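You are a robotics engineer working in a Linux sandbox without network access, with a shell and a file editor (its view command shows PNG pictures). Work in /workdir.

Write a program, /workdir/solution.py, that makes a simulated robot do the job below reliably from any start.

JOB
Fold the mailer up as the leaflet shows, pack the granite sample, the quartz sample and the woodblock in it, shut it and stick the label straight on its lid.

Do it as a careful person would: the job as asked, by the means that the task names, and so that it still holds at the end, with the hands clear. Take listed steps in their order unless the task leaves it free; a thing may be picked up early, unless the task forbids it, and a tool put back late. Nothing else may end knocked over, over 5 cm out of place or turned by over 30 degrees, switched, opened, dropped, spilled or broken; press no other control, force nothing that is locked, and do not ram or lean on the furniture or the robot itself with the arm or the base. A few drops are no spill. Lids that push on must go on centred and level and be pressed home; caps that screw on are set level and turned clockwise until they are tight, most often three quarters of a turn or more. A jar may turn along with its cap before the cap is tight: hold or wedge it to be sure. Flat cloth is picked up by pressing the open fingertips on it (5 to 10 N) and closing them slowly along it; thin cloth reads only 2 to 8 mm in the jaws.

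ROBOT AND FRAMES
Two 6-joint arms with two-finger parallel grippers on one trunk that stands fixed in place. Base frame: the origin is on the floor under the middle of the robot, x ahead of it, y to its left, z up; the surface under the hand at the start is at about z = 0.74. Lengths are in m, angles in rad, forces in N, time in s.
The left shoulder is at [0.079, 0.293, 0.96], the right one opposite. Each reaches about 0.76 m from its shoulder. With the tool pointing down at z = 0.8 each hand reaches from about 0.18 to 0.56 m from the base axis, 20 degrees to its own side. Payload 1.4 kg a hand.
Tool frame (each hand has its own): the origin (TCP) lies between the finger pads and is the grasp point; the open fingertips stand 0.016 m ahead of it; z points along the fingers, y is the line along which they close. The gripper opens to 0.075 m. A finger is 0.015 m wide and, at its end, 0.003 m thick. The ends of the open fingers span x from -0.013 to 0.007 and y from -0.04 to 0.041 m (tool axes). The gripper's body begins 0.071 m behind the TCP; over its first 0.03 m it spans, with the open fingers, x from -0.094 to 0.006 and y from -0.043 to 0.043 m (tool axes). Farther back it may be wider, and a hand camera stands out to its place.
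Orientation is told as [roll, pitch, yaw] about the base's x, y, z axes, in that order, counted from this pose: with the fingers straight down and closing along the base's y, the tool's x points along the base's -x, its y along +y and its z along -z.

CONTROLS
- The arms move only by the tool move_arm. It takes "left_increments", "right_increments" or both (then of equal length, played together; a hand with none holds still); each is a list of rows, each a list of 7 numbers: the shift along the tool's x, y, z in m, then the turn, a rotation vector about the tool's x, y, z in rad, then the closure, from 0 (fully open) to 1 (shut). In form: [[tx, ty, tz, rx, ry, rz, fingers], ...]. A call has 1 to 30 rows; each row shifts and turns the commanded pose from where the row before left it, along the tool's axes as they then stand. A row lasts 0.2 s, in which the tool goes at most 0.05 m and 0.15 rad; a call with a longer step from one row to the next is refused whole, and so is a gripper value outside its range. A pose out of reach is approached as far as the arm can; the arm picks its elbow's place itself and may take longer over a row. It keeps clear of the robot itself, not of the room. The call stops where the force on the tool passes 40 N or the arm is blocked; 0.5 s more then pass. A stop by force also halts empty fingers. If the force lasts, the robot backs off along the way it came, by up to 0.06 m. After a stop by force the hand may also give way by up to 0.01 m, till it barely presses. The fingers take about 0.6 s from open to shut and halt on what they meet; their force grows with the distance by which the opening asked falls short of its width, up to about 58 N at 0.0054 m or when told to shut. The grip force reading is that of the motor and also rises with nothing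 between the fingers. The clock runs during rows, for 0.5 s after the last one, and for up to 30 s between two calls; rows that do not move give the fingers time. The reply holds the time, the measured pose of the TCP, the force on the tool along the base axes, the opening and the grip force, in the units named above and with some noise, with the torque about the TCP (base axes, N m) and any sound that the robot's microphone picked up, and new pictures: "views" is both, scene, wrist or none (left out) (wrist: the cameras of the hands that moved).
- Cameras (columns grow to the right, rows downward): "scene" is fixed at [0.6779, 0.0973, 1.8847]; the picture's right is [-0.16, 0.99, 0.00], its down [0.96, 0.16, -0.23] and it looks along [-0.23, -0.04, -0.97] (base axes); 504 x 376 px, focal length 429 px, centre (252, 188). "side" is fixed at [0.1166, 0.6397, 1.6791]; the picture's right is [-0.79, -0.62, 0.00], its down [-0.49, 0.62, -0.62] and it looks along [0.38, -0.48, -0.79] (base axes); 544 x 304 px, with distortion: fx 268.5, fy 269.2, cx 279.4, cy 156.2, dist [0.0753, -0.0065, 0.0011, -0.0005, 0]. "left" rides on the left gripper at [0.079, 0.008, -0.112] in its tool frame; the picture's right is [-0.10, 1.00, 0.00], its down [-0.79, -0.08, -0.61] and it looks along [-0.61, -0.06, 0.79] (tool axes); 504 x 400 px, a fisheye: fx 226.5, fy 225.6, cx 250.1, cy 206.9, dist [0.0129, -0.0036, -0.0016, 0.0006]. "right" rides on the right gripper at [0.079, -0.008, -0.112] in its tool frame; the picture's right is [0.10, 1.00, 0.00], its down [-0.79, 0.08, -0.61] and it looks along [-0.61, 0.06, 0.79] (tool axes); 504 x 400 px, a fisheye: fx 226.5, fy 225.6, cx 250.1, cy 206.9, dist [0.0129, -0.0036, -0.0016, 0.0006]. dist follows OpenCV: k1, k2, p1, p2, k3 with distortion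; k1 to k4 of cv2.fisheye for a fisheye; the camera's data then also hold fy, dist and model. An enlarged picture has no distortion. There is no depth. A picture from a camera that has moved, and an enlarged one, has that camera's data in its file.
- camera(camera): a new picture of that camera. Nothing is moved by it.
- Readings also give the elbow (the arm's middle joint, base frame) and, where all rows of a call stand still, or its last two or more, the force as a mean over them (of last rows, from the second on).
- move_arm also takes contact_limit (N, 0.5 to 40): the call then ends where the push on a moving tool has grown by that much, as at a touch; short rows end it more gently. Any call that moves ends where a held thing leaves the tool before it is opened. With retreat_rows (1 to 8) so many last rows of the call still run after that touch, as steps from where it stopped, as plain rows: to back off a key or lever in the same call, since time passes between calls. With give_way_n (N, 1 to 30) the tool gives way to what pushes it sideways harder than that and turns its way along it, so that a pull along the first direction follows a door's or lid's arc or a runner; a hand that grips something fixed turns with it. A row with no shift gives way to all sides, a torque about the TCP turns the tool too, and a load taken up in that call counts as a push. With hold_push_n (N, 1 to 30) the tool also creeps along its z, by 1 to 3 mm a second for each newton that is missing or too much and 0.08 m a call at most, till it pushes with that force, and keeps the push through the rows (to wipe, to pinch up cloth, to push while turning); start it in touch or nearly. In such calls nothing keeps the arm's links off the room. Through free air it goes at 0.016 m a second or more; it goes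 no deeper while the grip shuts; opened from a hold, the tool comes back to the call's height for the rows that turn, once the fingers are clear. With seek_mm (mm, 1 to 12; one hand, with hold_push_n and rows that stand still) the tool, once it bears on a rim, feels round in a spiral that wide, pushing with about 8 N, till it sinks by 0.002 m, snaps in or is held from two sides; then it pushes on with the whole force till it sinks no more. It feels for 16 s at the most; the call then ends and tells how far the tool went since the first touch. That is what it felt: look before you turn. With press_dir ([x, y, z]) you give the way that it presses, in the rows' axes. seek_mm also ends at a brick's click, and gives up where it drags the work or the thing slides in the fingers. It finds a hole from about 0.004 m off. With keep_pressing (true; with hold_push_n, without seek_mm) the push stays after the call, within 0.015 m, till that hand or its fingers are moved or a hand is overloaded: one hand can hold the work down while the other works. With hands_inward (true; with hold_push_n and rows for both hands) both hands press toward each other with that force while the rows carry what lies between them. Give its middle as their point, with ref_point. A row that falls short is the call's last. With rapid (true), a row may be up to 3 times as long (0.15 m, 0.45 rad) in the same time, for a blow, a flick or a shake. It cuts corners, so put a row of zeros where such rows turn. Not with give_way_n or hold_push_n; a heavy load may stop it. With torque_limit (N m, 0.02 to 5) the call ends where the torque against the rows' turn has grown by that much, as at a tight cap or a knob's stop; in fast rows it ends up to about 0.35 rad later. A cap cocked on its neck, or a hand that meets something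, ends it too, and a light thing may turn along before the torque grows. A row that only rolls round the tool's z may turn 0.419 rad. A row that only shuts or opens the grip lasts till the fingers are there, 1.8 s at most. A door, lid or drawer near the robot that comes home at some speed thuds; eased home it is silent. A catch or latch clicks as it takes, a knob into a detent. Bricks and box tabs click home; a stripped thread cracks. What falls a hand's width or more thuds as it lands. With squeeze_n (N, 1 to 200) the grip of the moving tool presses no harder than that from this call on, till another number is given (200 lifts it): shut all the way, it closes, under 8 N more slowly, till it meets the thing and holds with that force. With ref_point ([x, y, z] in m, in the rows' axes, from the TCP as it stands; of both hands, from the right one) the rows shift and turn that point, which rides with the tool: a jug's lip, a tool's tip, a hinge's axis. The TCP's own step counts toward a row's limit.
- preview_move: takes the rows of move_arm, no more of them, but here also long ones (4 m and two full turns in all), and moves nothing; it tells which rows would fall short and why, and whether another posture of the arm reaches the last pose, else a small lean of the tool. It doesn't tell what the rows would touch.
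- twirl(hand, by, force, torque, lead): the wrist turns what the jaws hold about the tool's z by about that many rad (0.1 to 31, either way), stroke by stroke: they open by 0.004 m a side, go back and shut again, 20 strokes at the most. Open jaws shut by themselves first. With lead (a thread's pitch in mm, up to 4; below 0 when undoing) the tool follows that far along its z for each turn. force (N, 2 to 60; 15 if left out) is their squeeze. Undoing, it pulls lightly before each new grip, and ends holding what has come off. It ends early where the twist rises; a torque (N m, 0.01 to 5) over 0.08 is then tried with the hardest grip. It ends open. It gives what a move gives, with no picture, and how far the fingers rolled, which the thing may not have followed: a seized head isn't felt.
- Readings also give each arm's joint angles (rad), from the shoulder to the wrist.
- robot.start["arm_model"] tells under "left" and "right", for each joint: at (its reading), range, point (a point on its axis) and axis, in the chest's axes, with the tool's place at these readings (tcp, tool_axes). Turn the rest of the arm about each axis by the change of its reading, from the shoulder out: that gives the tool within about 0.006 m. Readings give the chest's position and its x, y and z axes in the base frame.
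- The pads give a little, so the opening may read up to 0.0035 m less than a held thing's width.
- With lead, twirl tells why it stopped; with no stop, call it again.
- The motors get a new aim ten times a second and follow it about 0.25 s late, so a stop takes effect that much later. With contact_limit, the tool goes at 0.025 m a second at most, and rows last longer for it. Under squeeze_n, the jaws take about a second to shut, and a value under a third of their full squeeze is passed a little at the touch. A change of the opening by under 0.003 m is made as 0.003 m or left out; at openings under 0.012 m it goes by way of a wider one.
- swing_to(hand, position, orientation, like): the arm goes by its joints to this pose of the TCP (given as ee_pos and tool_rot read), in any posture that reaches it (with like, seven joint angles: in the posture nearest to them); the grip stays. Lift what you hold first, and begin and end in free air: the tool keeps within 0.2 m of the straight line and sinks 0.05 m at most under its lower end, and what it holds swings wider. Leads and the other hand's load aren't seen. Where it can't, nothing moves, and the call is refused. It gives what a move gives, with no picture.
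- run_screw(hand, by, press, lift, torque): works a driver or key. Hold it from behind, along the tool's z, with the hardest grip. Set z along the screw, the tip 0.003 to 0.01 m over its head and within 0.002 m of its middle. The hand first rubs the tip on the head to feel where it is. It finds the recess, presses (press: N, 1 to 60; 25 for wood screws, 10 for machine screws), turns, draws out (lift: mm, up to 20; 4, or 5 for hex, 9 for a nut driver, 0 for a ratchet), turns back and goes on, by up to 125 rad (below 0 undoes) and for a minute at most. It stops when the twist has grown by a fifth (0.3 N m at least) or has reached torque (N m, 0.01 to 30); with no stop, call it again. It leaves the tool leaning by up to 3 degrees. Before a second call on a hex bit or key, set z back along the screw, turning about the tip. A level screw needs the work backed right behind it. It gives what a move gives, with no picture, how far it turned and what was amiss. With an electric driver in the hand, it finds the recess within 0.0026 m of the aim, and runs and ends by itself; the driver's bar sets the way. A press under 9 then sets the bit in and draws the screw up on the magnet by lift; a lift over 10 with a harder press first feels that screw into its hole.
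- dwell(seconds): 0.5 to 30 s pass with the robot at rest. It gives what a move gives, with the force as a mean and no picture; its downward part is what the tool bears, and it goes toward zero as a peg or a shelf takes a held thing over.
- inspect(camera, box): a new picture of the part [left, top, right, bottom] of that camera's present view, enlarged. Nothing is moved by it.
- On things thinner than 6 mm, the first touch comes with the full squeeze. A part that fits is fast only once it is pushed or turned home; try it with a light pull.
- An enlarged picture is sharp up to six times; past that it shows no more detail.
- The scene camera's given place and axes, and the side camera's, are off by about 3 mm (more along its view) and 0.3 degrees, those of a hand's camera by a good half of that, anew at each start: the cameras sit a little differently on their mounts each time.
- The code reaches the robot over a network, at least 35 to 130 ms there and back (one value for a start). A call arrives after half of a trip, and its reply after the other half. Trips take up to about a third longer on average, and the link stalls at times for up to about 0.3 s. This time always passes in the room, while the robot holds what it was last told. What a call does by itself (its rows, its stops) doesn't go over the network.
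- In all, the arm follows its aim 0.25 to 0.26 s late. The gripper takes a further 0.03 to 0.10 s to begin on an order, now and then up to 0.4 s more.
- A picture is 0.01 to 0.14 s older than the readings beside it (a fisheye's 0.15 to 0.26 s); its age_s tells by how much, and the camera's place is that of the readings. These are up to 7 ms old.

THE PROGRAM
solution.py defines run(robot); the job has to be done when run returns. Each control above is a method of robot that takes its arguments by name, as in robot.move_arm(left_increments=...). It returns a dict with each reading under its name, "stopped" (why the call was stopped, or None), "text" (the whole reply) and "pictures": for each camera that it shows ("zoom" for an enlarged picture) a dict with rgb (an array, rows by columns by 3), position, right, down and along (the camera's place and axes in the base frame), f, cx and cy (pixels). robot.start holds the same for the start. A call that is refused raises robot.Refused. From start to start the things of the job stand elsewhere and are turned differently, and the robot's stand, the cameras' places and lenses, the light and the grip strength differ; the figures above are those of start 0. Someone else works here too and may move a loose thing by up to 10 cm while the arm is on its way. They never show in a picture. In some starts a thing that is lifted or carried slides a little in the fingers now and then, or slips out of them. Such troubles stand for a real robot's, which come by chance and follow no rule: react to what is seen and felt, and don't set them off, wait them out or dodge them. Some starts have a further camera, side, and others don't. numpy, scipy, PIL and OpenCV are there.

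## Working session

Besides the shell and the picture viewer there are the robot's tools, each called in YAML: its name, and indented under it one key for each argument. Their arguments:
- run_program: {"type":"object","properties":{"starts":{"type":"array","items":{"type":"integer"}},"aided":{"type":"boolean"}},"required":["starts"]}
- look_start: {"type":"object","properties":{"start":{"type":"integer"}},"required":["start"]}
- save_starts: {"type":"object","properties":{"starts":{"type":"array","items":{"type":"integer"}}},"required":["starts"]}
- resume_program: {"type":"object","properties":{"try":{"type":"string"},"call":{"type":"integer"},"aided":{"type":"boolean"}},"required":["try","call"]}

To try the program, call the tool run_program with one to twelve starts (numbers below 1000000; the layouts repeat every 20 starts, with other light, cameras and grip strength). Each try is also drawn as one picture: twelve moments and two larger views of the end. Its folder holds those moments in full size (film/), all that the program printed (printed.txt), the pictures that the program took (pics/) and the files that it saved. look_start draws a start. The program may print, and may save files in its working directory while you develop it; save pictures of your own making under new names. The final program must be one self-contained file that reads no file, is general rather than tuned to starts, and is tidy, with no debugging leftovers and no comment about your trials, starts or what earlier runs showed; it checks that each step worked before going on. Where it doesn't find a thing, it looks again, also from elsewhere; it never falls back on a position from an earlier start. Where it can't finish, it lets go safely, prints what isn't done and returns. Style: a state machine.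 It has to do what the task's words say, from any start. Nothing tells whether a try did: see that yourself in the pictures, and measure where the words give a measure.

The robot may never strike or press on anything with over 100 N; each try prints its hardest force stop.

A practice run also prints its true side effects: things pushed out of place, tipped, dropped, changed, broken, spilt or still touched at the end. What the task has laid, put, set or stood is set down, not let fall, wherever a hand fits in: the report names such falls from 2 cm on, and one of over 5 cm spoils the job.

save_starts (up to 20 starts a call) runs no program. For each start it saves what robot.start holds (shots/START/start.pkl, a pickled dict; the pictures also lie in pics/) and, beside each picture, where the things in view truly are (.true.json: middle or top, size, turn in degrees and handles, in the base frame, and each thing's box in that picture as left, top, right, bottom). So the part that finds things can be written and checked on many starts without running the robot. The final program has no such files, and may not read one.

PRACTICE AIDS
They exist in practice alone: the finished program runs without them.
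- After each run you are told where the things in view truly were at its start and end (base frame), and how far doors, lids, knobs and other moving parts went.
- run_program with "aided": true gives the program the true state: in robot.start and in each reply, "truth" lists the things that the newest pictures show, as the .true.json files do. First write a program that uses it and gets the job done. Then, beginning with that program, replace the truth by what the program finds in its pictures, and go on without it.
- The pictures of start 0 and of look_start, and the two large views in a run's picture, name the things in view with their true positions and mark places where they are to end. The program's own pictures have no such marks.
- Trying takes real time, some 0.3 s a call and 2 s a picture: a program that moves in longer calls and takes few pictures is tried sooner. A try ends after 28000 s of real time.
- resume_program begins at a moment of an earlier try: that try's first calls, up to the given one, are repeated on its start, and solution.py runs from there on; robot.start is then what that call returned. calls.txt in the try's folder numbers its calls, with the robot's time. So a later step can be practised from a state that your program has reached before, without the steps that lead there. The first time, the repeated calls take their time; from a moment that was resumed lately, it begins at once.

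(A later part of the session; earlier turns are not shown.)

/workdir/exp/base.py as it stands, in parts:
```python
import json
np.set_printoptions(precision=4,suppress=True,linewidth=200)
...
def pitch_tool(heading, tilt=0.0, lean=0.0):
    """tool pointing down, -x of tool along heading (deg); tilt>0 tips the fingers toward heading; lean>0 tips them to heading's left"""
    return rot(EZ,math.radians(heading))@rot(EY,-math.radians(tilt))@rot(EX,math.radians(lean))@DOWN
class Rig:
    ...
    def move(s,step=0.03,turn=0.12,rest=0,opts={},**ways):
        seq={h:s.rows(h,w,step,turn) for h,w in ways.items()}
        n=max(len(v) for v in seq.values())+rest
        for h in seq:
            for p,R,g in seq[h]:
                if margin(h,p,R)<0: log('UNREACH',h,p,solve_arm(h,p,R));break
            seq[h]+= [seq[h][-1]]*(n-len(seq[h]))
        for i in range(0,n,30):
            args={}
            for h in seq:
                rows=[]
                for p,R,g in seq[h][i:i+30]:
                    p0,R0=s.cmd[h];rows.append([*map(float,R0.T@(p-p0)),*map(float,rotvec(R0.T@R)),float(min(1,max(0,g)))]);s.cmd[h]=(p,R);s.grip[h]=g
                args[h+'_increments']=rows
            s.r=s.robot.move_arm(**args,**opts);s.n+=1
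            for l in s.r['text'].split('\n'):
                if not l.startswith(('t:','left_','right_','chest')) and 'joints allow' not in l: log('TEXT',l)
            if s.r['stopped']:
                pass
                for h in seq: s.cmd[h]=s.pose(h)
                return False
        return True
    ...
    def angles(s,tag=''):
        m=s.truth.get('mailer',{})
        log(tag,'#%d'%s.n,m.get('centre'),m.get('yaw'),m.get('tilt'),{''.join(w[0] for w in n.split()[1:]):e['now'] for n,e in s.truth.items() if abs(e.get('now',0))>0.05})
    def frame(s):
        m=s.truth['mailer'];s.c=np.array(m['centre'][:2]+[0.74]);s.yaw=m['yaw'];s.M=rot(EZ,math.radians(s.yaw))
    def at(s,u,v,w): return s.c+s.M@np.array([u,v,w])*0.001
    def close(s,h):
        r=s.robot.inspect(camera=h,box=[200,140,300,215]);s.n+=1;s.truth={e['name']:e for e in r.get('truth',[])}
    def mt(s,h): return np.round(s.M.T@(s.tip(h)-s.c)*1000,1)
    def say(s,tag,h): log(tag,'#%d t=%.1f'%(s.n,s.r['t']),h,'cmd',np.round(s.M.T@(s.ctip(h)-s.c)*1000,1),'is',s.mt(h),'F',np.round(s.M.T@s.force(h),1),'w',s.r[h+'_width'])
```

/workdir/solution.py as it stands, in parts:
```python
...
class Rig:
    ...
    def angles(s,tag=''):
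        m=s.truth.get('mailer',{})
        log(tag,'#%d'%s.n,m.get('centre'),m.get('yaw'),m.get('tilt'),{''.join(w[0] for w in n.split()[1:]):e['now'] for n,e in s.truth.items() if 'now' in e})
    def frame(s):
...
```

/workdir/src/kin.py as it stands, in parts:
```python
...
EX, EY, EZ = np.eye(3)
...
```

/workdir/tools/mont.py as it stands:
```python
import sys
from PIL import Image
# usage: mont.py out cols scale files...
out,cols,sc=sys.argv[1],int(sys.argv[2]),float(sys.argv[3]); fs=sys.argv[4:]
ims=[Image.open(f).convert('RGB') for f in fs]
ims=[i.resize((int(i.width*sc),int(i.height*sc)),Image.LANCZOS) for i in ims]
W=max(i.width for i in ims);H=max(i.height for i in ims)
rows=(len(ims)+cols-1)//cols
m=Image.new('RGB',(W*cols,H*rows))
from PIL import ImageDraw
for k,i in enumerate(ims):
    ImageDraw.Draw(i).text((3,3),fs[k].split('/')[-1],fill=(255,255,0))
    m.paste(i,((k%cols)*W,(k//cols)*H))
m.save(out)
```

run_program:
  starts: [2,8,12]
  aided: true

```text
start 2: the program ran to its end; ended at 21 s after 20 calls; force stops 0; side effects: sample box is still touched; picture: runs/007_start2/film.png
truly, at the start (base frame, m): mailer middle [0.415, 0.061, 0.741], turned -70.0 degrees; granite sample middle [0.54, 0.474, 0.749], turned 45.0 degrees; mailer inside top [0.418, 0.063, 0.743], turned -70.0 degrees; quartz sample middle [0.612, 0.324, 0.749], turned 15.0 degrees; woodblock middle [0.342, -0.261, 0.749], turned -23.0 degrees; label middle [0.596, -0.253, 0.815], turned -88.0 degrees; mailer right front ear middle [0.373, -0.088, 0.741], turned to -0.0 degrees (shut 90.0, open 0.0); mailer front wall middle [0.33, 0.031, 0.741], turned to 0.0 degrees (shut 90.0, open 0.0); mailer right outer wall middle [0.46, -0.066, 0.741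], turned to -0.0 degrees (shut 90.0, open 0.0); mailer right wall top middle [0.472, -0.099, 0.741], turned to 0.0 degrees (shut 90.0, open 0.0); mailer right inner wall middle [0.484, -0.131, 0.741], turned to 0.0 degrees (shut 90.0, open 0.0); mailer right back ear middle [0.541, -0.027, 0.741], turned to 0.0 degrees (shut 90.0, open 0.0); mailer left front ear middle [0.288, 0.15, 0.741], turned to -0.0 degrees (shut 90.0, open 0.0); mailer back wall middle [0.5, 0.092, 0.741], turned to -0.0 degrees (shut 90.0, open 0.0); mailer left inner wall middle [0.345, 0.253, 0.741], turned to 0.0 degrees (shut 90.0, open 0.0); mailer left outer wall middle [0.369, 0.188, 0.741], turned to -0.0 degrees (shut 90.0, open 0.0)
truly, at the end (base frame, m): mailer middle [0.421, 0.059, 0.741], turned -69.0 degrees; granite sample middle [0.54, 0.474, 0.749], turned 45.0 degrees; mailer inside top [0.425, 0.061, 0.743], turned -69.0 degrees; quartz sample middle [0.612, 0.324, 0.749], turned 15.0 degrees; woodblock middle [0.342, -0.261, 0.749], turned -23.0 degrees; label middle [0.596, -0.253, 0.815], turned -88.0 degrees; mailer front wall middle [0.337, 0.027, 0.742], turned to 0.1 degrees (shut 90.0, open 0.0); mailer left outer wall middle [0.373, 0.185, 0.741], turned to 0.0 degrees (shut 90.0, open 0.0); mailer left back ear middle [0.46, 0.209, 0.742], turned to 0.1 degrees (shut 90.0, open 0.0); mailer left wall top middle [0.361, 0.218, 0.742], turned to -0.0 degrees (shut 90.0, open 0.0); mailer back wall middle [0.506, 0.092, 0.741], turned to 0.0 degrees (shut 90.0, open 0.0); mailer left front ear middle [0.293, 0.145, 0.742], turned to 0.0 degrees (shut 90.0, open 0.0); mailer right front ear middle [0.383, -0.09, 0.742], turned to -0.0 degrees (shut 90.0, open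 0.0); mailer left inner wall middle [0.349, 0.25, 0.742], turned to -0.0 degrees (shut 90.0, open 0.0); mailer right outer wall middle [0.469, -0.067, 0.742], turned to 0.0 degrees (shut 90.0, open 0.0); mailer left lid wing middle [0.549, 0.231, 0.742], turned to 0.0 degrees (shut 90.0, open 0.0)
truly, parts that move: mailer right front ear turns from 90 (shut) to 0 (open) degrees: -0 at the start, -0 to -0 on the way, -0 at the end; mailer front wall turns from 90 (shut) to 0 (open) degrees: 0 at the start, 0 to 0.1 on the way, 0.1 at the end; mailer right outer wall turns from 90 (shut) to 0 (open) degrees: -0 at the start, -0 to -0 on the way, 0 at the end; mailer right wall top turns from 90 (shut) to 0 (open) degrees: 0 at the start, 0 to 0 on the way, 0 at the end; mailer right inner wall turns from 90 (shut) to 0 (open) degrees: 0 at the start, 0 to 0 on the way, 0 at the end; mailer right back ear turns from 90 (shut) to 0 (open) degrees: 0 at the start, 0 to 0 on the way, 0 at the end; mailer left front ear turns from 90 (shut) to 0 (open) degrees: -0 at the start, -0 to -0 on the way, 0 at the end; mailer back wall turns from 90 (shut) to 0 (open) degrees: -0 at the start, -0 to -0 on the way, 0 at the end

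start 8: the program ran to its end; ended at 19 s after 20 calls; force stops 0; side effects: none; picture: runs/007_start8/film.png
truly, at the start (base frame, m): mailer middle [0.34, 0.088, 0.741], turned -82.0 degrees; granite sample middle [0.36, 0.367, 0.749], turned 77.0 degrees; mailer inside top [0.344, 0.089, 0.743], turned -82.0 degrees; quartz sample middle [0.473, 0.328, 0.749], turned -34.0 degrees; woodblock middle [0.359, -0.371, 0.749], turned 57.0 degrees; label middle [0.478, -0.317, 0.815], turned -82.0 degrees; mailer left front ear middle [0.234, 0.201, 0.741], turned to -0.0 degrees (shut 90.0, open 0.0); mailer left outer wall middle [0.321, 0.222, 0.741], turned to -0.0 degrees (shut 90.0, open 0.0); mailer front wall middle [0.25, 0.076, 0.741], turned to -0.0 degrees (shut 90.0, open 0.0); mailer left wall top middle [0.316, 0.256, 0.741], turned to 0.0 degrees (shut 90.0, open 0.0); mailer right front ear middle [0.269, -0.049, 0.741], turned to -0.0 degrees (shut 90.0, open 0.0); mailer left inner wall middle [0.311, 0.29, 0.741], turned to 0.0 degrees (shut 90.0, open 0.0); mailer left back ear middle [0.41, 0.226, 0.741], turned to 0.0 degrees (shut 90.0, open 0.0); mailer back wall middle [0.43, 0.101, 0.741], turned to -0.0 degrees (shut 90.0, open 0.0); mailer right wall top middle [0.363, -0.08, 0.741], turned to 0.0 degrees (shut 90.0, open 0.0); mailer right outer wall middle [0.359, -0.046, 0.741], turned to -0.0 degrees (shut 90.0, open 0.0)
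truly, at the end (base frame, m): mailer middle [0.34, 0.088, 0.741], turned -82.0 degrees; granite sample middle [0.36, 0.367, 0.749], turned 77.0 degrees; mailer inside top [0.344, 0.089, 0.743], turned -82.0 degrees; quartz sample middle [0.473, 0.328, 0.749], turned -34.0 degrees; woodblock middle [0.359, -0.371, 0.749], turned 57.0 degrees; label middle [0.478, -0.317, 0.815], turned -82.0 degrees; mailer left outer wall middle [0.321, 0.222, 0.741], turned to -0.0 degrees (shut 90.0, open 0.0); mailer left back ear middle [0.41, 0.226, 0.741], turned to 0.0 degrees (shut 90.0, open 0.0); mailer left wall top middle [0.316, 0.256, 0.741], turned to 0.0 degrees (shut 90.0, open 0.0); mailer back wall middle [0.43, 0.101, 0.741], turned to -0.0 degrees (shut 90.0, open 0.0); mailer left front ear middle [0.234, 0.201, 0.741], turned to -0.0 degrees (shut 90.0, open 0.0); mailer front wall middle [0.25, 0.076, 0.741], turned to -0.0 degrees (shut 90.0, open 0.0); mailer left inner wall middle [0.311, 0.29, 0.741], turned to 0.0 degrees (shut 90.0, open 0.0); mailer left lid wing middle [0.502, 0.227, 0.741], turned to 0.0 degrees (shut 90.0, open 0.0); mailer right front ear middle [0.269, -0.049, 0.741], turned to -0.0 degrees (shut 90.0, open 0.0); mailer lid middle [0.517, 0.113, 0.741], turned to -0.0 degrees (shut 90.0, open 0.0)
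truly, parts that move: mailer left front ear turns from 90 (shut) to 0 (open) degrees: -0 at the start, -0 to -0 on the way, -0 at the end; mailer left outer wall turns from 90 (shut) to 0 (open) degrees: -0 at the start, -0 to -0 on the way, -0 at the end; mailer front wall turns from 90 (shut) to 0 (open) degrees: -0 at the start, -0 to -0 on the way, -0 at the end; mailer left wall top turns from 90 (shut) to 0 (open) degrees: 0 at the start, 0 to 0 on the way, 0 at the end; mailer right front ear turns from 90 (shut) to 0 (open) degrees: -0 at the start, -0 to -0 on the way, -0 at the end; mailer left inner wall turns from 90 (shut) to 0 (open) degrees: 0 at the start, 0 to 0 on the way, 0 at the end; mailer left back ear turns from 90 (shut) to 0 (open) degrees: 0 at the start, 0 to 0 on the way, 0 at the end; mailer back wall turns from 90 (shut) to 0 (open) degrees: -0 at the start, -0 to -0 on the way, -0 at the end

start 12: the program ran to its end; ended at 22 s after 20 calls; force stops 0; side effects: sample box is still touched; picture: runs/007_start12/film.png
truly, at the start (base frame, m): mailer middle [0.426, 0.05, 0.741], turned -74.0 degrees; granite sample middle [0.358, 0.374, 0.749], turned 96.0 degrees; mailer inside top [0.43, 0.052, 0.743], turned -74.0 degrees; quartz sample middle [0.451, 0.307, 0.749], turned 0.0 degrees; woodblock middle [0.331, -0.282, 0.749], turned -76.0 degrees; label middle [0.525, -0.244, 0.815], turned -72.0 degrees; mailer left front ear middle [0.305, 0.147, 0.741], turned to -0.0 degrees (shut 90.0, open 0.0); mailer left outer wall middle [0.389, 0.18, 0.741], turned to -0.0 degrees (shut 90.0, open 0.0); mailer left wall top middle [0.379, 0.214, 0.741], turned to 0.0 degrees (shut 90.0, open 0.0);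 mailer left inner wall middle [0.37, 0.247, 0.741], turned to 0.0 degrees (shut 90.0, open 0.0); mailer front wall middle [0.339, 0.026, 0.741], turned to 0.0 degrees (shut 90.0, open 0.0); mailer right front ear middle [0.375, -0.095, 0.741], turned to -0.0 degrees (shut 90.0, open 0.0); mailer left back ear middle [0.477, 0.196, 0.741], turned to 0.0 degrees (shut 90.0, open 0.0); mailer back wall middle [0.513, 0.075, 0.741], turned to -0.0 degrees (shut 90.0, open 0.0); mailer right outer wall middle [0.463, -0.079, 0.741], turned to -0.0 degrees (shut 90.0, open 0.0); mailer right wall top middle [0.473, -0.113, 0.741], turned to 0.0 degrees (shut 90.0, open 0.0)
truly, at the end (base frame, m): mailer middle [0.428, 0.05, 0.741], turned -74.0 degrees; granite sample middle [0.358, 0.374, 0.749], turned 96.0 degrees; mailer inside top [0.432, 0.051, 0.743], turned -74.0 degrees; quartz sample middle [0.451, 0.307, 0.749], turned 0.0 degrees; woodblock middle [0.331, -0.282, 0.749], turned -76.0 degrees; label middle [0.525, -0.244, 0.815], turned -72.0 degrees; mailer left wall top middle [0.381, 0.213, 0.742], turned to -0.1 degrees (shut 90.0, open 0.0); mailer left outer wall middle [0.391, 0.179, 0.742], turned to 0.1 degrees (shut 90.0, open 0.0); mailer left inner wall middle [0.371, 0.246, 0.742], turned to -0.1 degrees (shut 90.0, open 0.0); mailer back wall middle [0.515, 0.075, 0.741], turned to 0.0 degrees (shut 90.0, open 0.0); mailer front wall middle [0.342, 0.024, 0.742], turned to 0.1 degrees (shut 90.0, open 0.0); mailer left back ear middle [0.479, 0.196, 0.742], turned to 0.0 degrees (shut 90.0, open 0.0); mailer left front ear middle [0.307, 0.146, 0.742], turned to -0.0 degrees (shut 90.0, open 0.0); mailer right outer wall middle [0.466, -0.08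, 0.742], turned to 0.2 degrees (shut 90.0, open 0.0); mailer right back ear middle [0.549, -0.047, 0.742], turned to 0.0 degrees (shut 90.0, open 0.0); mailer right front ear middle [0.378, -0.097, 0.742], turned to 0.0 degrees (shut 90.0, open 0.0)
truly, parts that move: mailer left front ear turns from 90 (shut) to 0 (open) degrees: -0 at the start, -0 to -0 on the way, -0 at the end; mailer left outer wall turns from 90 (shut) to 0 (open) degrees: -0 at the start, -0 to 0.1 on the way, 0.1 at the end; mailer left wall top turns from 90 (shut) to 0 (open) degrees: 0 at the start, -0.1 to 0 on the way, -0.1 at the end; mailer left inner wall turns from 90 (shut) to 0 (open) degrees: 0 at the start, -0.1 to 0 on the way, -0.1 at the end; mailer front wall turns from 90 (shut) to 0 (open) degrees: 0 at the start, 0 to 0.1 on the way, 0.1 at the end; mailer right front ear turns from 90 (shut) to 0 (open) degrees: -0 at the start, -0 to -0 on the way, 0 at the end; mailer left back ear turns from 90 (shut) to 0 (open) degrees: 0 at the start, 0 to 0 on the way, 0 at the end; mailer back wall turns from 90 (shut) to 0 (open) degrees: -0 at the start, -0 to -0 on the way, 0 at the end
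```

```bash
cd /workdir; sed -i "s/for n,e in s.truth.items() if 'now' in e}/for n,e in s.truth.items() if abs(e.get('now',0))>0.05}/" exp/base.py; for d in $(ls -d runs/* | tail -3); do echo $d; sed -E "s/'[a-z]+': -?0\.0(, )?//g" $d/log.txt; done; python3 tools/mont.py view/a.png 6 0.62 $(for d in $(ls -d runs/* | tail -3); do ls $d/pics/*zoom.png | head -6; done)
```

```text
runs/007_start12
R #1 t=6.4 right cmd [  0.   0. -30.] is [-1.7  2.9  5.9] F [ 1.7 -4.4 11.7] w 0.0745
L #1 t=6.4 left cmd [-246.    0.   -3.] is [-246.7    1.4    0.6] F [-0.7 -1.   1.8] w 0.0
 #2 [0.427, 0.051, 0.741] -74.0 0 {'low': 0.1, }
go #3 t=8.2 left cmd [-234.    0.   -3.] is [-242.6    2.5    0.6] F [-5.5  0.2  4.5] w 0.0
 #4 [0.427, 0.051, 0.741] -74.0 0 {}
go #5 t=9.9 left cmd [-226.   -0.   -2.] is [-241.4    2.4    0.8] F [-7.7  0.2  5.6] w 0.0
 #6 [0.427, 0.051, 0.741] -74.0 0 {}
go #7 t=11.6 left cmd [-218.   -0.   -1.] is [-239.8    2.2    0.8] F [-11.    0.4   9.3] w 0.0
 #8 [0.427, 0.051, 0.741] -74.0 0 {}
go #9 t=12.9 left cmd [-218.   -0.    2.] is [-239.8    2.2    1.2] F [-9.6  0.6  5.1] w 0.0
 #10 [0.427, 0.051, 0.741] -74.0 0 {}
go #11 t=14.4 left cmd [-218.   -0.    6.] is [-239.9    2.6    1.7] F [-8.3  0.9  2.6] w 0.0
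 #12 [0.427, 0.051, 0.741] -74.0 0 {}
go #13 t=15.8 left cmd [-218.   -0.   10.] is [-239.5    2.6    1.9] F [-7.2  1.   1. ] w 0.0
 #14 [0.427, 0.05, 0.741] -74.0 0 {'fw': 0.1, }
go #15 t=17.3 left cmd [-216.    0.   15.] is [-237.9    0.3    3.7] F [-6.1  0.8 -0.8] w 0.0
 #16 [0.428, 0.05, 0.741] -74.0 0 {'fw': 0.1, 'low': 0.1, 'row': 0.1, }
held #17 t=20.6 left cmd [-103.     0.    51.5] is [-102.8   -0.3   50.6] F [ 0.6 -0.1  0.1] w 0.0
 #18 [0.428, 0.05, 0.741] -74.0 0 {'low': 0.1, 'lwt': -0.1, 'fw': 0.1, 'liw': -0.1, 'row': 0.2, }
free #19 t=21.9 left cmd [-152.2    0.    10.2] is [-152.4    2.4   11.8] F [ 0.1 -1.2  0.1] w 0.0
 #20 [0.428, 0.05, 0.741] -74.0 0 {'lwt': -0.1, 'low': 0.1, 'liw': -0.1, 'fw': 0.1, 'row': 0.2, }
runs/007_start2
L #1 t=6.4 left cmd [-80.  20. -30.] is [-78.3  21.9   2.2] F [-8.  -7.8 26. ] w 0.0749
R #1 t=6.4 right cmd [  30. -134.   -3.] is [  29.  -133.4   -1. ] F [-0.1  0.2  0.4] w 0.0
 #2 [0.416, 0.061, 0.741] -70.0 0 {}
go #3 t=8.3 right cmd [  30. -122.   -3.] is [  28.4 -123.4   -1.7] F [ 0.2 -1.1  0.7] w 0.0
 #4 [0.416, 0.061, 0.741] -70.0 0 {}
go #5 t=9.9 right cmd [  30. -114.   -2.] is [  28.7 -122.9   -1.6] F [ 0.1 -3.9  3.4] w 0.0
 #6 [0.416, 0.061, 0.741] -70.0 0 {}
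go #7 t=11.6 right cmd [  30. -106.   -1.] is [  28.7 -122.6   -1.7] F [ 0.2 -5.2  4.4] w 0.0
 #8 [0.417, 0.061, 0.741] -70.0 0 {}
go #9 t=12.9 right cmd [  30. -106.    2.] is [  31.9 -119.2   -0.8] F [ 0.7 -2.2  0.6] w 0.0
 #10 [0.421, 0.06, 0.741] -69.0 0 {'fw': 0.1, 'lbe': 0.1, }
go #11 t=14.3 right cmd [  30. -106.    6.] is [  32.6 -118.7   -0.7] F [-0.2 -1.9 -0.2] w 0.0
 #12 [0.421, 0.06, 0.741] -69.0 0 {'fw': 0.1, 'lbe': 0.1, }
go #13 t=15.8 right cmd [  30. -106.   10.] is [  32.8 -115.8    3.2] F [ 0.3 -0.2 -0.7] w 0.0
 #14 [0.421, 0.06, 0.741] -69.0 0 {'fw': 0.1, 'lbe': 0.1, }
go #15 t=17.3 right cmd [  30. -105.   15.] is [  29.7 -108.6   11.8] F [-0.1 -0.3 -0.5] w 0.0
 #16 [0.421, 0.059, 0.741] -69.0 0 {'fw': 0.1, 'lbe': 0.1, }
held #17 t=19.5 right cmd [ 30.  -59.   46.5] is [ 28.9 -59.8  48.3] F [ 0.4 -1.1  0.3] w 0.0
 #18 [0.421, 0.059, 0.741] -69.0 0 {'fw': 0.1, 'lbe': 0.1, }
free #19 t=21.0 right cmd [ 30. -98.  24.] is [ 29.8 -96.7  26.2] F [ 0.2 -0.9  1.4] w 0.0
 #20 [0.421, 0.059, 0.741] -69.0 0 {'fw': 0.1, 'lbe': 0.1, }
runs/007_start8
TEXT right hand out of reach, approached as far as the arm can: row 18 (row 18: the arm would meet the robot's body; short by 0.014 m and 0.0 rad)
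L #1 t=4.2 left cmd [-80.  20. -30.] is [-80.9  19.8   8.2] F [ 0.2 -0.3  0.5] w 0.0749
R #1 t=4.2 right cmd [ -20. -134.   -8.] is [ -21.9 -133.2   84.3] F [-0.5 -0.6  0.3] w 0.0
 #2 [0.34, 0.088, 0.741] -82.0 0 {}
go #3 t=6.0 right cmd [ -20. -122.   -8.] is [ -19.1 -122.7   83.6] F [ 0.9 -0.3  0.2] w 0.0
 #4 [0.34, 0.088, 0.741] -82.0 0 {}
go #5 t=7.6 right cmd [ -20. -114.   -7.] is [ -19.9 -114.3   84.1] F [ 0.8 -0.5  0.2] w 0.0
 #6 [0.34, 0.088, 0.741] -82.0 0 {}
go #7 t=9.2 right cmd [ -20. -106.   -6.] is [ -20.5 -106.1   85.5] F [ 1.2 -0.1  0.2] w 0.0
 #8 [0.34, 0.088, 0.741] -82.0 0 {}
go #9 t=10.8 right cmd [ -20. -106.    2.] is [ -18.8 -106.8   88.1] F [-0.6  0.  -0.2] w 0.0
 #10 [0.34, 0.088, 0.741] -82.0 0 {}
go #11 t=12.2 right cmd [ -20. -106.    6.] is [ -18.6 -106.8   92.9] F [-0.  -0.2 -0.6] w 0.0
 #12 [0.34, 0.088, 0.741] -82.0 0 {}
go #13 t=13.7 right cmd [ -20. -106.   10.] is [ -19.3 -106.6   97. ] F [-0.2 -0.2 -0.2] w 0.0
 #14 [0.34, 0.088, 0.741] -82.0 0 {}
go #15 t=15.1 right cmd [ -20. -105.   15.] is [ -18.5 -106.5  101.7] F [-0.2  0.3 -0.4] w 0.0
 #16 [0.34, 0.088, 0.741] -82.0 0 {}
held #17 t=17.3 right cmd [-20.  -59.   46.5] is [-20.5 -59.2 138.6] F [ 1.3 -0.4 -0.5] w 0.0
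 #18 [0.34, 0.088, 0.741] -82.0 0 {}
free #19 t=18.7 right cmd [-20. -98.  24.] is [-19.4 -97.  113.3] F [-0.6 -0.5 -0.2] w 0.0
 #20 [0.34, 0.088, 0.741] -82.0 0 {}
```

View /workdir/view/a.png

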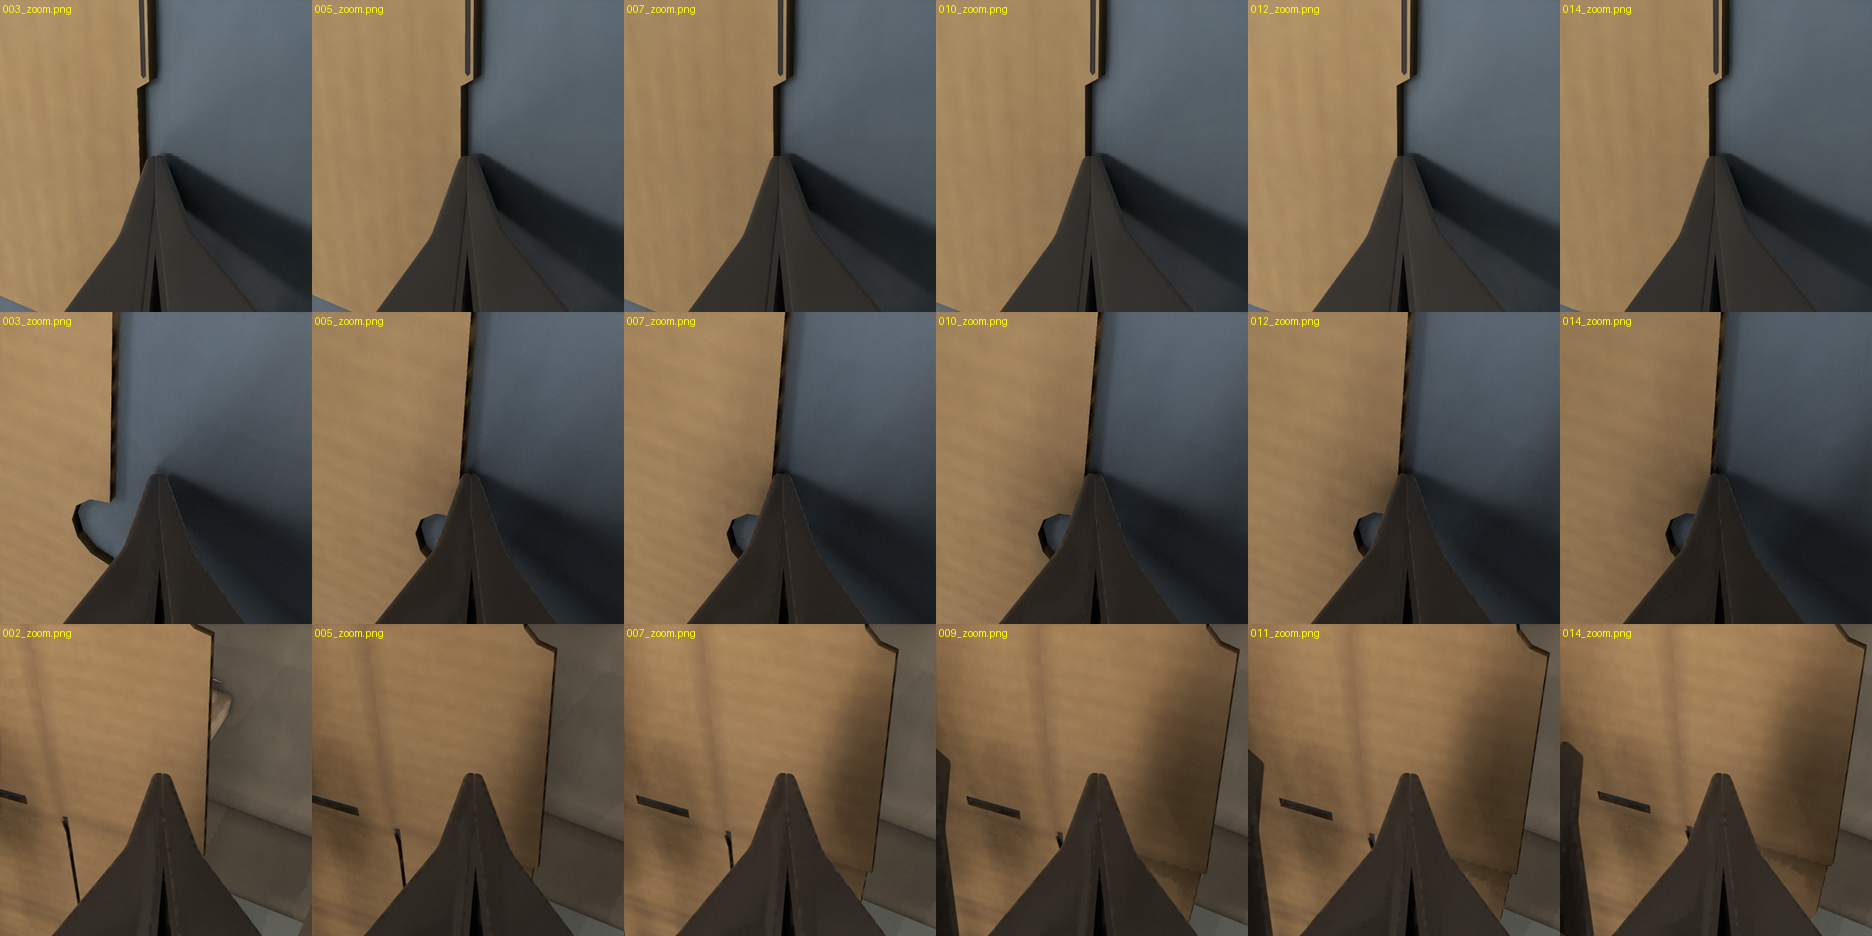

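```bash
cd /workdir
python3 - <<'EOF'
s=open('/workdir/exp/base.py').read()
s=s.replace("""            for l in s.r['text']""","""            TRACE.append({'n':s.n,'cmd':dict(s.cmd),'r':{k:v for k,v in s.r.items() if k not in ('pictures','text')}});pickle.dump(TRACE,open('trace.pkl','wb'))
            for l in s.r['text']""").replace("import json","import json,pickle\nTRACE=[]")
s=s.replace("""            if s.r['stopped']:""","""            if s.r['stopped'] or 'out of reach' in s.r['text']:""")
s=s.replace("box=[200,140,300,215]","box=[150,130,350,280]")
open('/workdir/exp/base.py','w').write(s)
EOF
cat > exp/e6.py <<'EOF'
def run(robot):
    g=Rig(robot)
    g.truth={e['name']:e for e in robot.start['truth']};g.frame()
    H=g.yaw+90
    def look(tag,h): g.say(tag,h);g.close(h);g.angles()
    if abs(g.yaw+74)>2:
        h,o='right','left';RO=pitch_tool(H-90+15,25);hold=(-80,20);lean=-8 if abs(g.yaw+70)<2 else 0.
        R=pitch_tool(H+90,0,lean-2.5);L=63;inw=g.M[:,1];hinge=g.at(35,-59,1.5)
    else:
        h,o='left','right';RO=pitch_tool(H+90-15,20);hold=(0,0);R=pitch_tool(H,0,-10);L=131.5;inw=g.M[:,0];hinge=g.at(-103,0,1.5)
    off=R[:,1]*np.sign(R[:,1]@inw)*0.0375
    def P(d,z): return hinge-inw*d*0.001+EZ*(z-1.5)*0.001+off
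    def arc(a,r): return P(r*math.cos(math.radians(a)),1.5+r*math.sin(math.radians(a)))
    g.move(**{o:[(g.at(*hold,150),RO,0),(g.at(*hold,15),RO),(g.at(*hold,0),RO,0,0.004),(g.at(*hold,-22),RO,0,0.01)],h:[(P(L+8,150),R,0),(P(L+8,15),R),(P(L+8,-3),R,0,0.004)]},rest=2)
    g.say('hold',o);look('down',h)
    for d,w in [(L-12,-2),(L-14,6),(L-14,12),(L-15,20)]:
        g.move(**{h:[(P(d,w),R)]},step=0.004,rest=2);look('go',h)
    a0=int(math.degrees(20/L))
    g.move(**{h:[(arc(a,L-12),R) for a in range(a0,50,6)]},step=0.012,rest=2);look('held',h)
    g.move(**{h:[(arc(a,50),R) for a in range(50,91,10)]},step=0.012,rest=2);look('held',h)
    g.move(**{h:[(arc(a,50),R) for a in range(90,9,-20)]},step=0.03);look('free',h)
EOF
cat src/kin.py src/cam.py exp/base.py exp/e6.py > solution.py
```

```text
(no output)
```

run_program:
  starts: [2,12,17]
  aided: true

```text
start 2: the program ran to its end; ended at 20 s after 16 calls; force stops 0; side effects: sample box is still touched; picture: runs/008_start2/film.png
truly, at the start (base frame, m): mailer middle [0.415, 0.061, 0.741], turned -70.0 degrees; granite sample middle [0.54, 0.474, 0.749], turned 45.0 degrees; mailer inside top [0.418, 0.063, 0.743], turned -70.0 degrees; quartz sample middle [0.612, 0.324, 0.749], turned 15.0 degrees; woodblock middle [0.342, -0.261, 0.749], turned -23.0 degrees; label middle [0.596, -0.253, 0.815], turned -88.0 degrees; mailer right front ear middle [0.373, -0.088, 0.741], turned to -0.0 degrees (shut 90.0, open 0.0); mailer front wall middle [0.33, 0.031, 0.741], turned to 0.0 degrees (shut 90.0, open 0.0); mailer right outer wall middle [0.46, -0.066, 0.741], turned to -0.0 degrees (shut 90.0, open 0.0); mailer right wall top middle [0.472, -0.099, 0.741], turned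 to 0.0 degrees (shut 90.0, open 0.0); mailer right inner wall middle [0.484, -0.131, 0.741], turned to 0.0 degrees (shut 90.0, open 0.0); mailer right back ear middle [0.541, -0.027, 0.741], turned to 0.0 degrees (shut 90.0, open 0.0); mailer left front ear middle [0.288, 0.15, 0.741], turned to -0.0 degrees (shut 90.0, open 0.0); mailer back wall middle [0.5, 0.092, 0.741], turned to -0.0 degrees (shut 90.0, open 0.0); mailer left inner wall middle [0.345, 0.253, 0.741], turned to 0.0 degrees (shut 90.0, open 0.0); mailer left outer wall middle [0.369, 0.188, 0.741], turned to -0.0 degrees (shut 90.0, open 0.0)
truly, at the end (base frame, m): mailer middle [0.433, 0.058, 0.741], turned -69.0 degrees; granite sample middle [0.54, 0.474, 0.749], turned 45.0 degrees; mailer inside top [0.437, 0.059, 0.743], turned -69.0 degrees; quartz sample middle [0.612, 0.324, 0.749], turned 15.0 degrees; woodblock middle [0.342, -0.261, 0.749], turned -23.0 degrees; label middle [0.596, -0.253, 0.815], turned -88.0 degrees; mailer front wall middle [0.349, 0.025, 0.742], turned to 0.3 degrees (shut 90.0, open 0.0); mailer left outer wall middle [0.384, 0.184, 0.741], turned to 0.0 degrees (shut 90.0, open 0.0); mailer left back ear middle [0.471, 0.208, 0.742], turned to 0.0 degrees (shut 90.0, open 0.0); mailer left wall top middle [0.372, 0.216, 0.742], turned to -0.0 degrees (shut 90.0, open 0.0); mailer back wall middle [0.517, 0.091, 0.741], turned to 0.0 degrees (shut 90.0, open 0.0); mailer right front ear middle [0.395, -0.092, 0.742], turned to -0.0 degrees (shut 90.0, open 0.0); mailer left front ear middle [0.304, 0.144, 0.742], turned to 0.0 degrees (shut 90.0, open 0.0); mailer left inner wall middle [0.359, 0.248, 0.742], turned to -0.0 degrees (shut 90.0, open 0.0);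 mailer right outer wall middle [0.481, -0.068, 0.741], turned to -0.0 degrees (shut 90.0, open 0.0); mailer left lid wing middle [0.559, 0.23, 0.742], turned to 0.0 degrees (shut 90.0, open 0.0)
truly, parts that move: mailer right front ear turns from 90 (shut) to 0 (open) degrees: -0 at the start, -0 to -0 on the way, -0 at the end; mailer front wall turns from 90 (shut) to 0 (open) degrees: 0 at the start, 0 to 0.3 on the way, 0.3 at the end; mailer right outer wall turns from 90 (shut) to 0 (open) degrees: -0 at the start, -0 to -0 on the way, -0 at the end; mailer right wall top turns from 90 (shut) to 0 (open) degrees: 0 at the start, 0 to 0 on the way, 0 at the end; mailer right inner wall turns from 90 (shut) to 0 (open) degrees: 0 at the start, 0 to 0 on the way, 0 at the end; mailer right back ear turns from 90 (shut) to 0 (open) degrees: 0 at the start, 0 to 0 on the way, 0 at the end; mailer left front ear turns from 90 (shut) to 0 (open) degrees: -0 at the start, -0 to -0 on the way, 0 at the end; mailer back wall turns from 90 (shut) to 0 (open) degrees: -0 at the start, -0 to -0 on the way, 0 at the end

start 12: the program ran to its end; ended at 21 s after 16 calls; force stops 0; side effects: sample box is still touched; picture: runs/008_start12/film.png
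truly, at the start (base frame, m): mailer middle [0.426, 0.05, 0.741], turned -74.0 degrees; granite sample middle [0.358, 0.374, 0.749], turned 96.0 degrees; mailer inside top [0.43, 0.052, 0.743], turned -74.0 degrees; quartz sample middle [0.451, 0.307, 0.749], turned 0.0 degrees; woodblock middle [0.331, -0.282, 0.749], turned -76.0 degrees; label middle [0.525, -0.244, 0.815], turned -72.0 degrees; mailer left front ear middle [0.305, 0.147, 0.741], turned to -0.0 degrees (shut 90.0, open 0.0); mailer left outer wall middle [0.389, 0.18, 0.741], turned to -0.0 degrees (shut 90.0, open 0.0); mailer left wall top middle [0.379, 0.214, 0.741], turned to 0.0 degrees (shut 90.0, open 0.0); mailer left inner wall middle [0.37, 0.247, 0.741], turned to 0.0 degrees (shut 90.0, open 0.0); mailer front wall middle [0.339, 0.026, 0.741], turned to 0.0 degrees (shut 90.0, open 0.0); mailer right front ear middle [0.375, -0.095, 0.741], turned to -0.0 degrees (shut 90.0, open 0.0); mailer left back ear middle [0.477, 0.196, 0.741], turned to 0.0 degrees (shut 90.0, open 0.0); mailer back wall middle [0.513, 0.075, 0.741], turned to -0.0 degrees (shut 90.0, open 0.0); mailer right outer wall middle [0.463, -0.079, 0.741], turned to -0.0 degrees (shut 90.0, open 0.0); mailer right wall top middle [0.473, -0.113, 0.741], turned to 0.0 degrees (shut 90.0, open 0.0)
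truly, at the end (base frame, m): mailer middle [0.426, 0.05, 0.741], turned -74.0 degrees; granite sample middle [0.358, 0.374, 0.749], turned 96.0 degrees; mailer inside top [0.43, 0.052, 0.743], turned -74.0 degrees; quartz sample middle [0.451, 0.307, 0.749], turned 0.0 degrees; woodblock middle [0.331, -0.282, 0.749], turned -76.0 degrees; label middle [0.525, -0.244, 0.815], turned -72.0 degrees; mailer left outer wall middle [0.389, 0.18, 0.741], turned to 0.0 degrees (shut 90.0, open 0.0); mailer left wall top middle [0.379, 0.214, 0.742], turned to 0.8 degrees (shut 90.0, open 0.0); mailer front wall middle [0.34, 0.026, 0.742], turned to -0.0 degrees (shut 90.0, open 0.0); mailer back wall middle [0.513, 0.075, 0.741], turned to 0.0 degrees (shut 90.0, open 0.0); mailer left back ear middle [0.477, 0.196, 0.742], turned to 0.0 degrees (shut 90.0, open 0.0); mailer left inner wall middle [0.37, 0.247, 0.743], turned to 1.0 degrees (shut 90.0, open 0.0); mailer left front ear middle [0.306, 0.147, 0.742], turned to -0.0 degrees (shut 90.0, open 0.0); mailer right outer wall middle [0.464, -0.079, 0.741], turned to 0.0 degrees (shut 90.0, open 0.0); mailer right front ear middle [0.375, -0.095, 0.742], turned to 0.0 degrees (shut 90.0, open 0.0); mailer right back ear middle [0.547, -0.046, 0.741], turned to 0.0 degrees (shut 90.0, open 0.0)
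truly, parts that move: mailer left front ear turns from 90 (shut) to 0 (open) degrees: -0 at the start, -0 to -0 on the way, -0 at the end; mailer left outer wall turns from 90 (shut) to 0 (open) degrees: -0 at the start, -0 to 5 on the way, 0 at the end; mailer left wall top turns from 90 (shut) to 0 (open) degrees: 0 at the start, 0 to 2.8 on the way, 0.8 at the end; mailer left inner wall turns from 90 (shut) to 0 (open) degrees: 0 at the start, 0 to 2.4 on the way, 1 at the end; mailer front wall turns from 90 (shut) to 0 (open) degrees: 0 at the start, 0 to 0 on the way, -0 at the end; mailer right front ear turns from 90 (shut) to 0 (open) degrees: -0 at the start, -0 to -0 on the way, 0 at the end; mailer left back ear turns from 90 (shut) to 0 (open) degrees: 0 at the start, 0 to 0 on the way, 0 at the end; mailer back wall turns from 90 (shut) to 0 (open) degrees: -0 at the start, -0 to -0 on the way, 0 at the end

start 17: the program ran to its end; ended at 13 s after 16 calls; force stops 0; side effects: sample box is still touched; picture: runs/008_start17/film.png
truly, at the start (base frame, m): mailer middle [0.449, 0.017, 0.741], turned -102.0 degrees; granite sample middle [0.299, 0.302, 0.749], turned 5.0 degrees; mailer inside top [0.453, 0.017, 0.743], turned -102.0 degrees; quartz sample middle [0.437, 0.355, 0.749], turned 76.0 degrees; woodblock middle [0.316, -0.298, 0.749], turned 171.0 degrees; label middle [0.524, -0.238, 0.815], turned -121.0 degrees; mailer left front ear middle [0.388, 0.16, 0.741], turned to -0.0 degrees (shut 90.0, open 0.0); mailer right front ear middle [0.335, -0.087, 0.741], turned to -0.0 degrees (shut 90.0, open 0.0); mailer left outer wall middle [0.477, 0.149, 0.741], turned to -0.0 degrees (shut 90.0, open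 0.0); mailer left wall top middle [0.485, 0.183, 0.741], turned to 0.0 degrees (shut 90.0, open 0.0); mailer front wall middle [0.361, 0.036, 0.741], turned to 0.0 degrees (shut 90.0, open 0.0); mailer left inner wall middle [0.492, 0.217, 0.741], turned to 0.0 degrees (shut 90.0, open 0.0); mailer right outer wall middle [0.42, -0.115, 0.741], turned to -0.0 degrees (shut 90.0, open 0.0); mailer right wall top middle [0.413, -0.149, 0.741], turned to 0.0 degrees (shut 90.0, open 0.0); mailer right inner wall middle [0.406, -0.182, 0.741], turned to 0.0 degrees (shut 90.0, open 0.0); mailer left back ear middle [0.563, 0.122, 0.741], turned to 0.0 degrees (shut 90.0, open 0.0)
truly, at the end (base frame, m): mailer middle [0.449, 0.017, 0.741], turned -102.0 degrees; granite sample middle [0.299, 0.302, 0.749], turned 5.0 degrees; mailer inside top [0.453, 0.017, 0.743], turned -102.0 degrees; quartz sample middle [0.437, 0.355, 0.749], turned 76.0 degrees; woodblock middle [0.316, -0.298, 0.749], turned 171.0 degrees; label middle [0.524, -0.238, 0.815], turned -121.0 degrees; mailer front wall middle [0.361, 0.036, 0.741], turned to 0.0 degrees (shut 90.0, open 0.0); mailer left outer wall middle [0.477, 0.149, 0.741], turned to 0.0 degrees (shut 90.0, open 0.0); mailer left back ear middle [0.563, 0.122, 0.741], turned to 0.0 degrees (shut 90.0, open 0.0); mailer left wall top middle [0.485, 0.183, 0.742], turned to -0.0 degrees (shut 90.0, open 0.0); mailer right front ear middle [0.335, -0.087, 0.742], turned to -0.0 degrees (shut 90.0, open 0.0); mailer left front ear middle [0.388, 0.16, 0.742], turned to 0.0 degrees (shut 90.0, open 0.0); mailer back wall middle [0.538, -0.002, 0.742], turned to 0.0 degrees (shut 90.0, open 0.0); mailer left inner wall middle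 [0.492, 0.217, 0.742], turned to -0.0 degrees (shut 90.0, open 0.0); mailer right outer wall middle [0.42, -0.115, 0.742], turned to -0.0 degrees (shut 90.0, open 0.0); mailer right wall top middle [0.413, -0.149, 0.742], turned to -0.0 degrees (shut 90.0, open 0.0)
truly, parts that move: mailer left front ear turns from 90 (shut) to 0 (open) degrees: -0 at the start, -0 to -0 on the way, 0 at the end; mailer right front ear turns from 90 (shut) to 0 (open) degrees: -0 at the start, -0 to -0 on the way, -0 at the end; mailer left outer wall turns from 90 (shut) to 0 (open) degrees: -0 at the start, -0 to -0 on the way, 0 at the end; mailer left wall top turns from 90 (shut) to 0 (open) degrees: 0 at the start, 0 to 0 on the way, -0 at the end; mailer front wall turns from 90 (shut) to 0 (open) degrees: 0 at the start, 0 to 0 on the way, 0 at the end; mailer left inner wall turns from 90 (shut) to 0 (open) degrees: 0 at the start, 0 to 0 on the way, -0 at the end; mailer right outer wall turns from 90 (shut) to 0 (open) degrees: -0 at the start, -0 to -0 on the way, -0 at the end; mailer right wall top turns from 90 (shut) to 0 (open) degrees: 0 at the start, 0 to 0 on the way, -0 at the end
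```

```bash
cd /workdir; for d in $(ls -d runs/* | tail -3); do echo $d; cat $d/log.txt; done; python3 tools/mont.py view/a.png 6 0.55 $(for d in $(ls -d runs/* | tail -3); do ls $d/pics/*zoom.png | tail -6; done)
```

```text
runs/008_start12
hold #1 t=6.2 right cmd [  0.   0. -22.] is [-1.8  0.3  6.5] F [ 1.7 -4.5  9.7] w 0.0747
down #1 t=6.2 left cmd [-205.6    0.     3.5] is [-206.4    0.7    5.9] F [-0.3 -0.3  0.2] w 0.075
 #2 [0.426, 0.051, 0.741] -74.0 0 {}
go #3 t=8.4 left cmd [-185.6    0.     4.5] is [-193.9   -1.     4.5] F [-2.3 -0.3  0.6] w 0.075
 #4 [0.426, 0.051, 0.741] -74.0 0 {}
go #5 t=10.1 left cmd [-183.6    0.    12.5] is [-193.5   -1.3    9. ] F [-2.3 -0.1 -0.8] w 0.075
 #6 [0.426, 0.05, 0.741] -74.0 0 {'liw': 0.3, 'lwt': 0.4, 'low': 1.6}
go #7 t=11.6 left cmd [-183.6    0.    18.5] is [-193.1   -1.5   14.6] F [-1.4  0.3 -0.3] w 0.075
 #8 [0.426, 0.05, 0.741] -74.0 0 {'liw': 1.1, 'lwt': 1.4, 'low': 3.1}
go #9 t=13.3 left cmd [-182.6    0.    26.5] is [-192.4   -1.4   21.9] F [-2.   0.2 -0.8] w 0.075
 #10 [0.426, 0.05, 0.741] -74.0 0 {'liw': 2.4, 'lwt': 2.8, 'low': 5.0}
held #11 t=17.0 left cmd [-152.    0.   91.] is [-155.2    0.4   86.8] F [-0.1 -0.1 -0.6] w 0.075
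 #12 [0.426, 0.051, 0.741] -74.0 0 {'lwt': 0.8, 'liw': 1.0}
TEXT left hand out of reach, approached as far as the arm can: row 10 (row 10: the arm would meet the other arm; short by 0.009 m and 0.0 rad)
held #13 t=19.6 left cmd [-104.4   -0.8   56.6] is [-104.4   -0.8   56.6] F [-7.3  0.7  2.4] w 0.0742
 #14 [0.426, 0.05, 0.741] -74.0 0 {'lwt': 0.8, 'liw': 1.0}
TEXT left hand out of reach, approached as far as the arm can: row 1 (row 1: the arm would meet the other arm; short by 0.017 m and 0.035 rad)
free #15 t=20.5 left cmd [-104.1   -0.7   57. ] is [-104.1   -0.7   57. ] F [-8.3  1.3  3.8] w 0.0742
 #16 [0.426, 0.05, 0.741] -74.0 0 {'lwt': 0.8, 'liw': 1.0}
runs/008_start17
hold #1 t=6.2 left cmd [-80.  20. -22.] is [-80.2  20.8   2.2] F [-1.9 -3.1  9. ] w 0.0751
down #1 t=6.2 right cmd [ 35.  -92.5  -1.4] is [ 33.8 -92.2   3.9] F [ 0.1 -0.   1.1] w 0.0751
 #2 [0.449, 0.017, 0.741] -102.0 0 {}
TEXT right hand out of reach, approached as far as the arm can: row 4 (row 4: the arm would meet the other arm; short by 0.004 m and 0.0 rad)
go #3 t=7.7 right cmd [ 34.4 -90.3   3.2] is [ 34.4 -90.3   3.2] F [-0.5 -0.7  2.3] w 0.0751
 #4 [0.449, 0.017, 0.741] -102.0 0 {}
TEXT right hand out of reach, approached as far as the arm can: row 1 (row 1: the arm would meet the other arm; short by 0.003 m and 0.0 rad)
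go #5 t=8.6 right cmd [ 34.4 -90.3   3.2] is [ 34.4 -90.3   3.2] F [ 1.4 -2.2  2.2] w 0.0751
 #6 [0.449, 0.017, 0.741] -102.0 0 {}
TEXT right hand out of reach, approached as far as the arm can: row 1 (row 1: the arm would meet the other arm; short by 0.003 m and 0.0 rad)
go #7 t=9.4 right cmd [ 34.4 -90.3   3.2] is [ 34.4 -90.3   3.2] F [ 0.6 -0.9  2.4] w 0.0751
 #8 [0.449, 0.017, 0.741] -102.0 0 {}
TEXT right hand out of reach, approached as far as the arm can: row 1 (row 1: the arm would meet the other arm; short by 0.004 m and 0.0 rad)
go #9 t=10.3 right cmd [ 34.4 -90.3   3.2] is [ 34.4 -90.3   3.2] F [ 0.7 -1.1  1.6] w 0.0751
 #10 [0.449, 0.017, 0.741] -102.0 0 {}
TEXT right hand out of reach, approached as far as the arm can: row 1 (row 1: the arm would meet the other arm; short by 0.009 m and 0.0 rad)
held #11 t=11.2 right cmd [ 34.4 -90.3   3.1] is [ 34.4 -90.3   3.1] F [ 1.3 -1.6  3.2] w 0.0751
 #12 [0.449, 0.017, 0.741] -102.0 0 {}
TEXT right hand out of reach, approached as far as the arm can: row 1 (row 1: the arm would meet the other arm; short by 0.011 m and 0.0 rad)
held #13 t=12.1 right cmd [ 34.4 -90.3   3.1] is [ 34.4 -90.3   3.1] F [-0.1 -1.   1.6] w 0.0751
 #14 [0.449, 0.017, 0.741] -102.0 0 {}
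TEXT right hand out of reach, approached as far as the arm can: row 1 (row 1: the arm would meet the other arm; short by 0.029 m and 0.0 rad)
free #15 t=13.0 right cmd [ 34.4 -90.3   3.1] is [ 34.4 -90.3   3.1] F [ 0.6 -1.5  2.5] w 0.0751
 #16 [0.449, 0.017, 0.741] -102.0 0 {}
runs/008_start2
hold #1 t=6.4 left cmd [-80.  20. -22.] is [-80.   22.5   2.6] F [-6.2 -5.2 19.9] w 0.0749
down #1 t=6.4 right cmd [ 35.  -93.1   3.8] is [ 33.8 -92.5   8.5] F [ 0.1 -0.2  2. ] w 0.075
 #2 [0.415, 0.061, 0.741] -70.0 0 {}
go #3 t=8.6 right cmd [ 35.  -73.1   4.8] is [ 34.9 -86.6   7. ] F [ 0.4 -3.   2. ] w 0.075
 #4 [0.415, 0.061, 0.741] -70.0 0 {}
go #5 t=10.3 right cmd [ 35.  -71.1  12.8] is [ 37.8 -83.3   9.8] F [ 0.7 -1.4 -0.7] w 0.0749
 #6 [0.419, 0.06, 0.741] -70.0 0 {'fw': 0.3}
go #7 t=11.8 right cmd [ 35.  -71.1  18.8] is [ 38.1 -83.5  11.6] F [ 0.3 -0.9 -0.6] w 0.0749
 #8 [0.419, 0.06, 0.741] -70.0 0 {'fw': 0.3}
go #9 t=13.4 right cmd [ 35.  -70.1  26.8] is [ 38.  -82.3  19.6] F [ 0.6 -0.8 -0.9] w 0.0749
 #10 [0.419, 0.06, 0.741] -70.0 0 {'fw': 0.3}
held #11 t=15.7 right cmd [ 35.  -56.3  46.2] is [ 39.  -74.9  39.4] F [ 1.  -3.2 -0.6] w 0.0749
 #12 [0.422, 0.059, 0.741] -69.0 0 {'fw': 0.3}
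held #13 t=17.8 right cmd [ 35.  -22.1  58.3] is [ 44.  -65.4  52.7] F [ 2.4 -9.   0.6] w 0.0745
 #14 [0.433, 0.058, 0.741] -69.0 0 {'fw': 0.3}
free #15 t=19.4 right cmd [ 35.  -71.4  17. ] is [ 33.3 -71.2  21.2] F [-0.2 -0.8  0.9] w 0.075
 #16 [0.433, 0.058, 0.741] -69.0 0 {'fw': 0.3}
```

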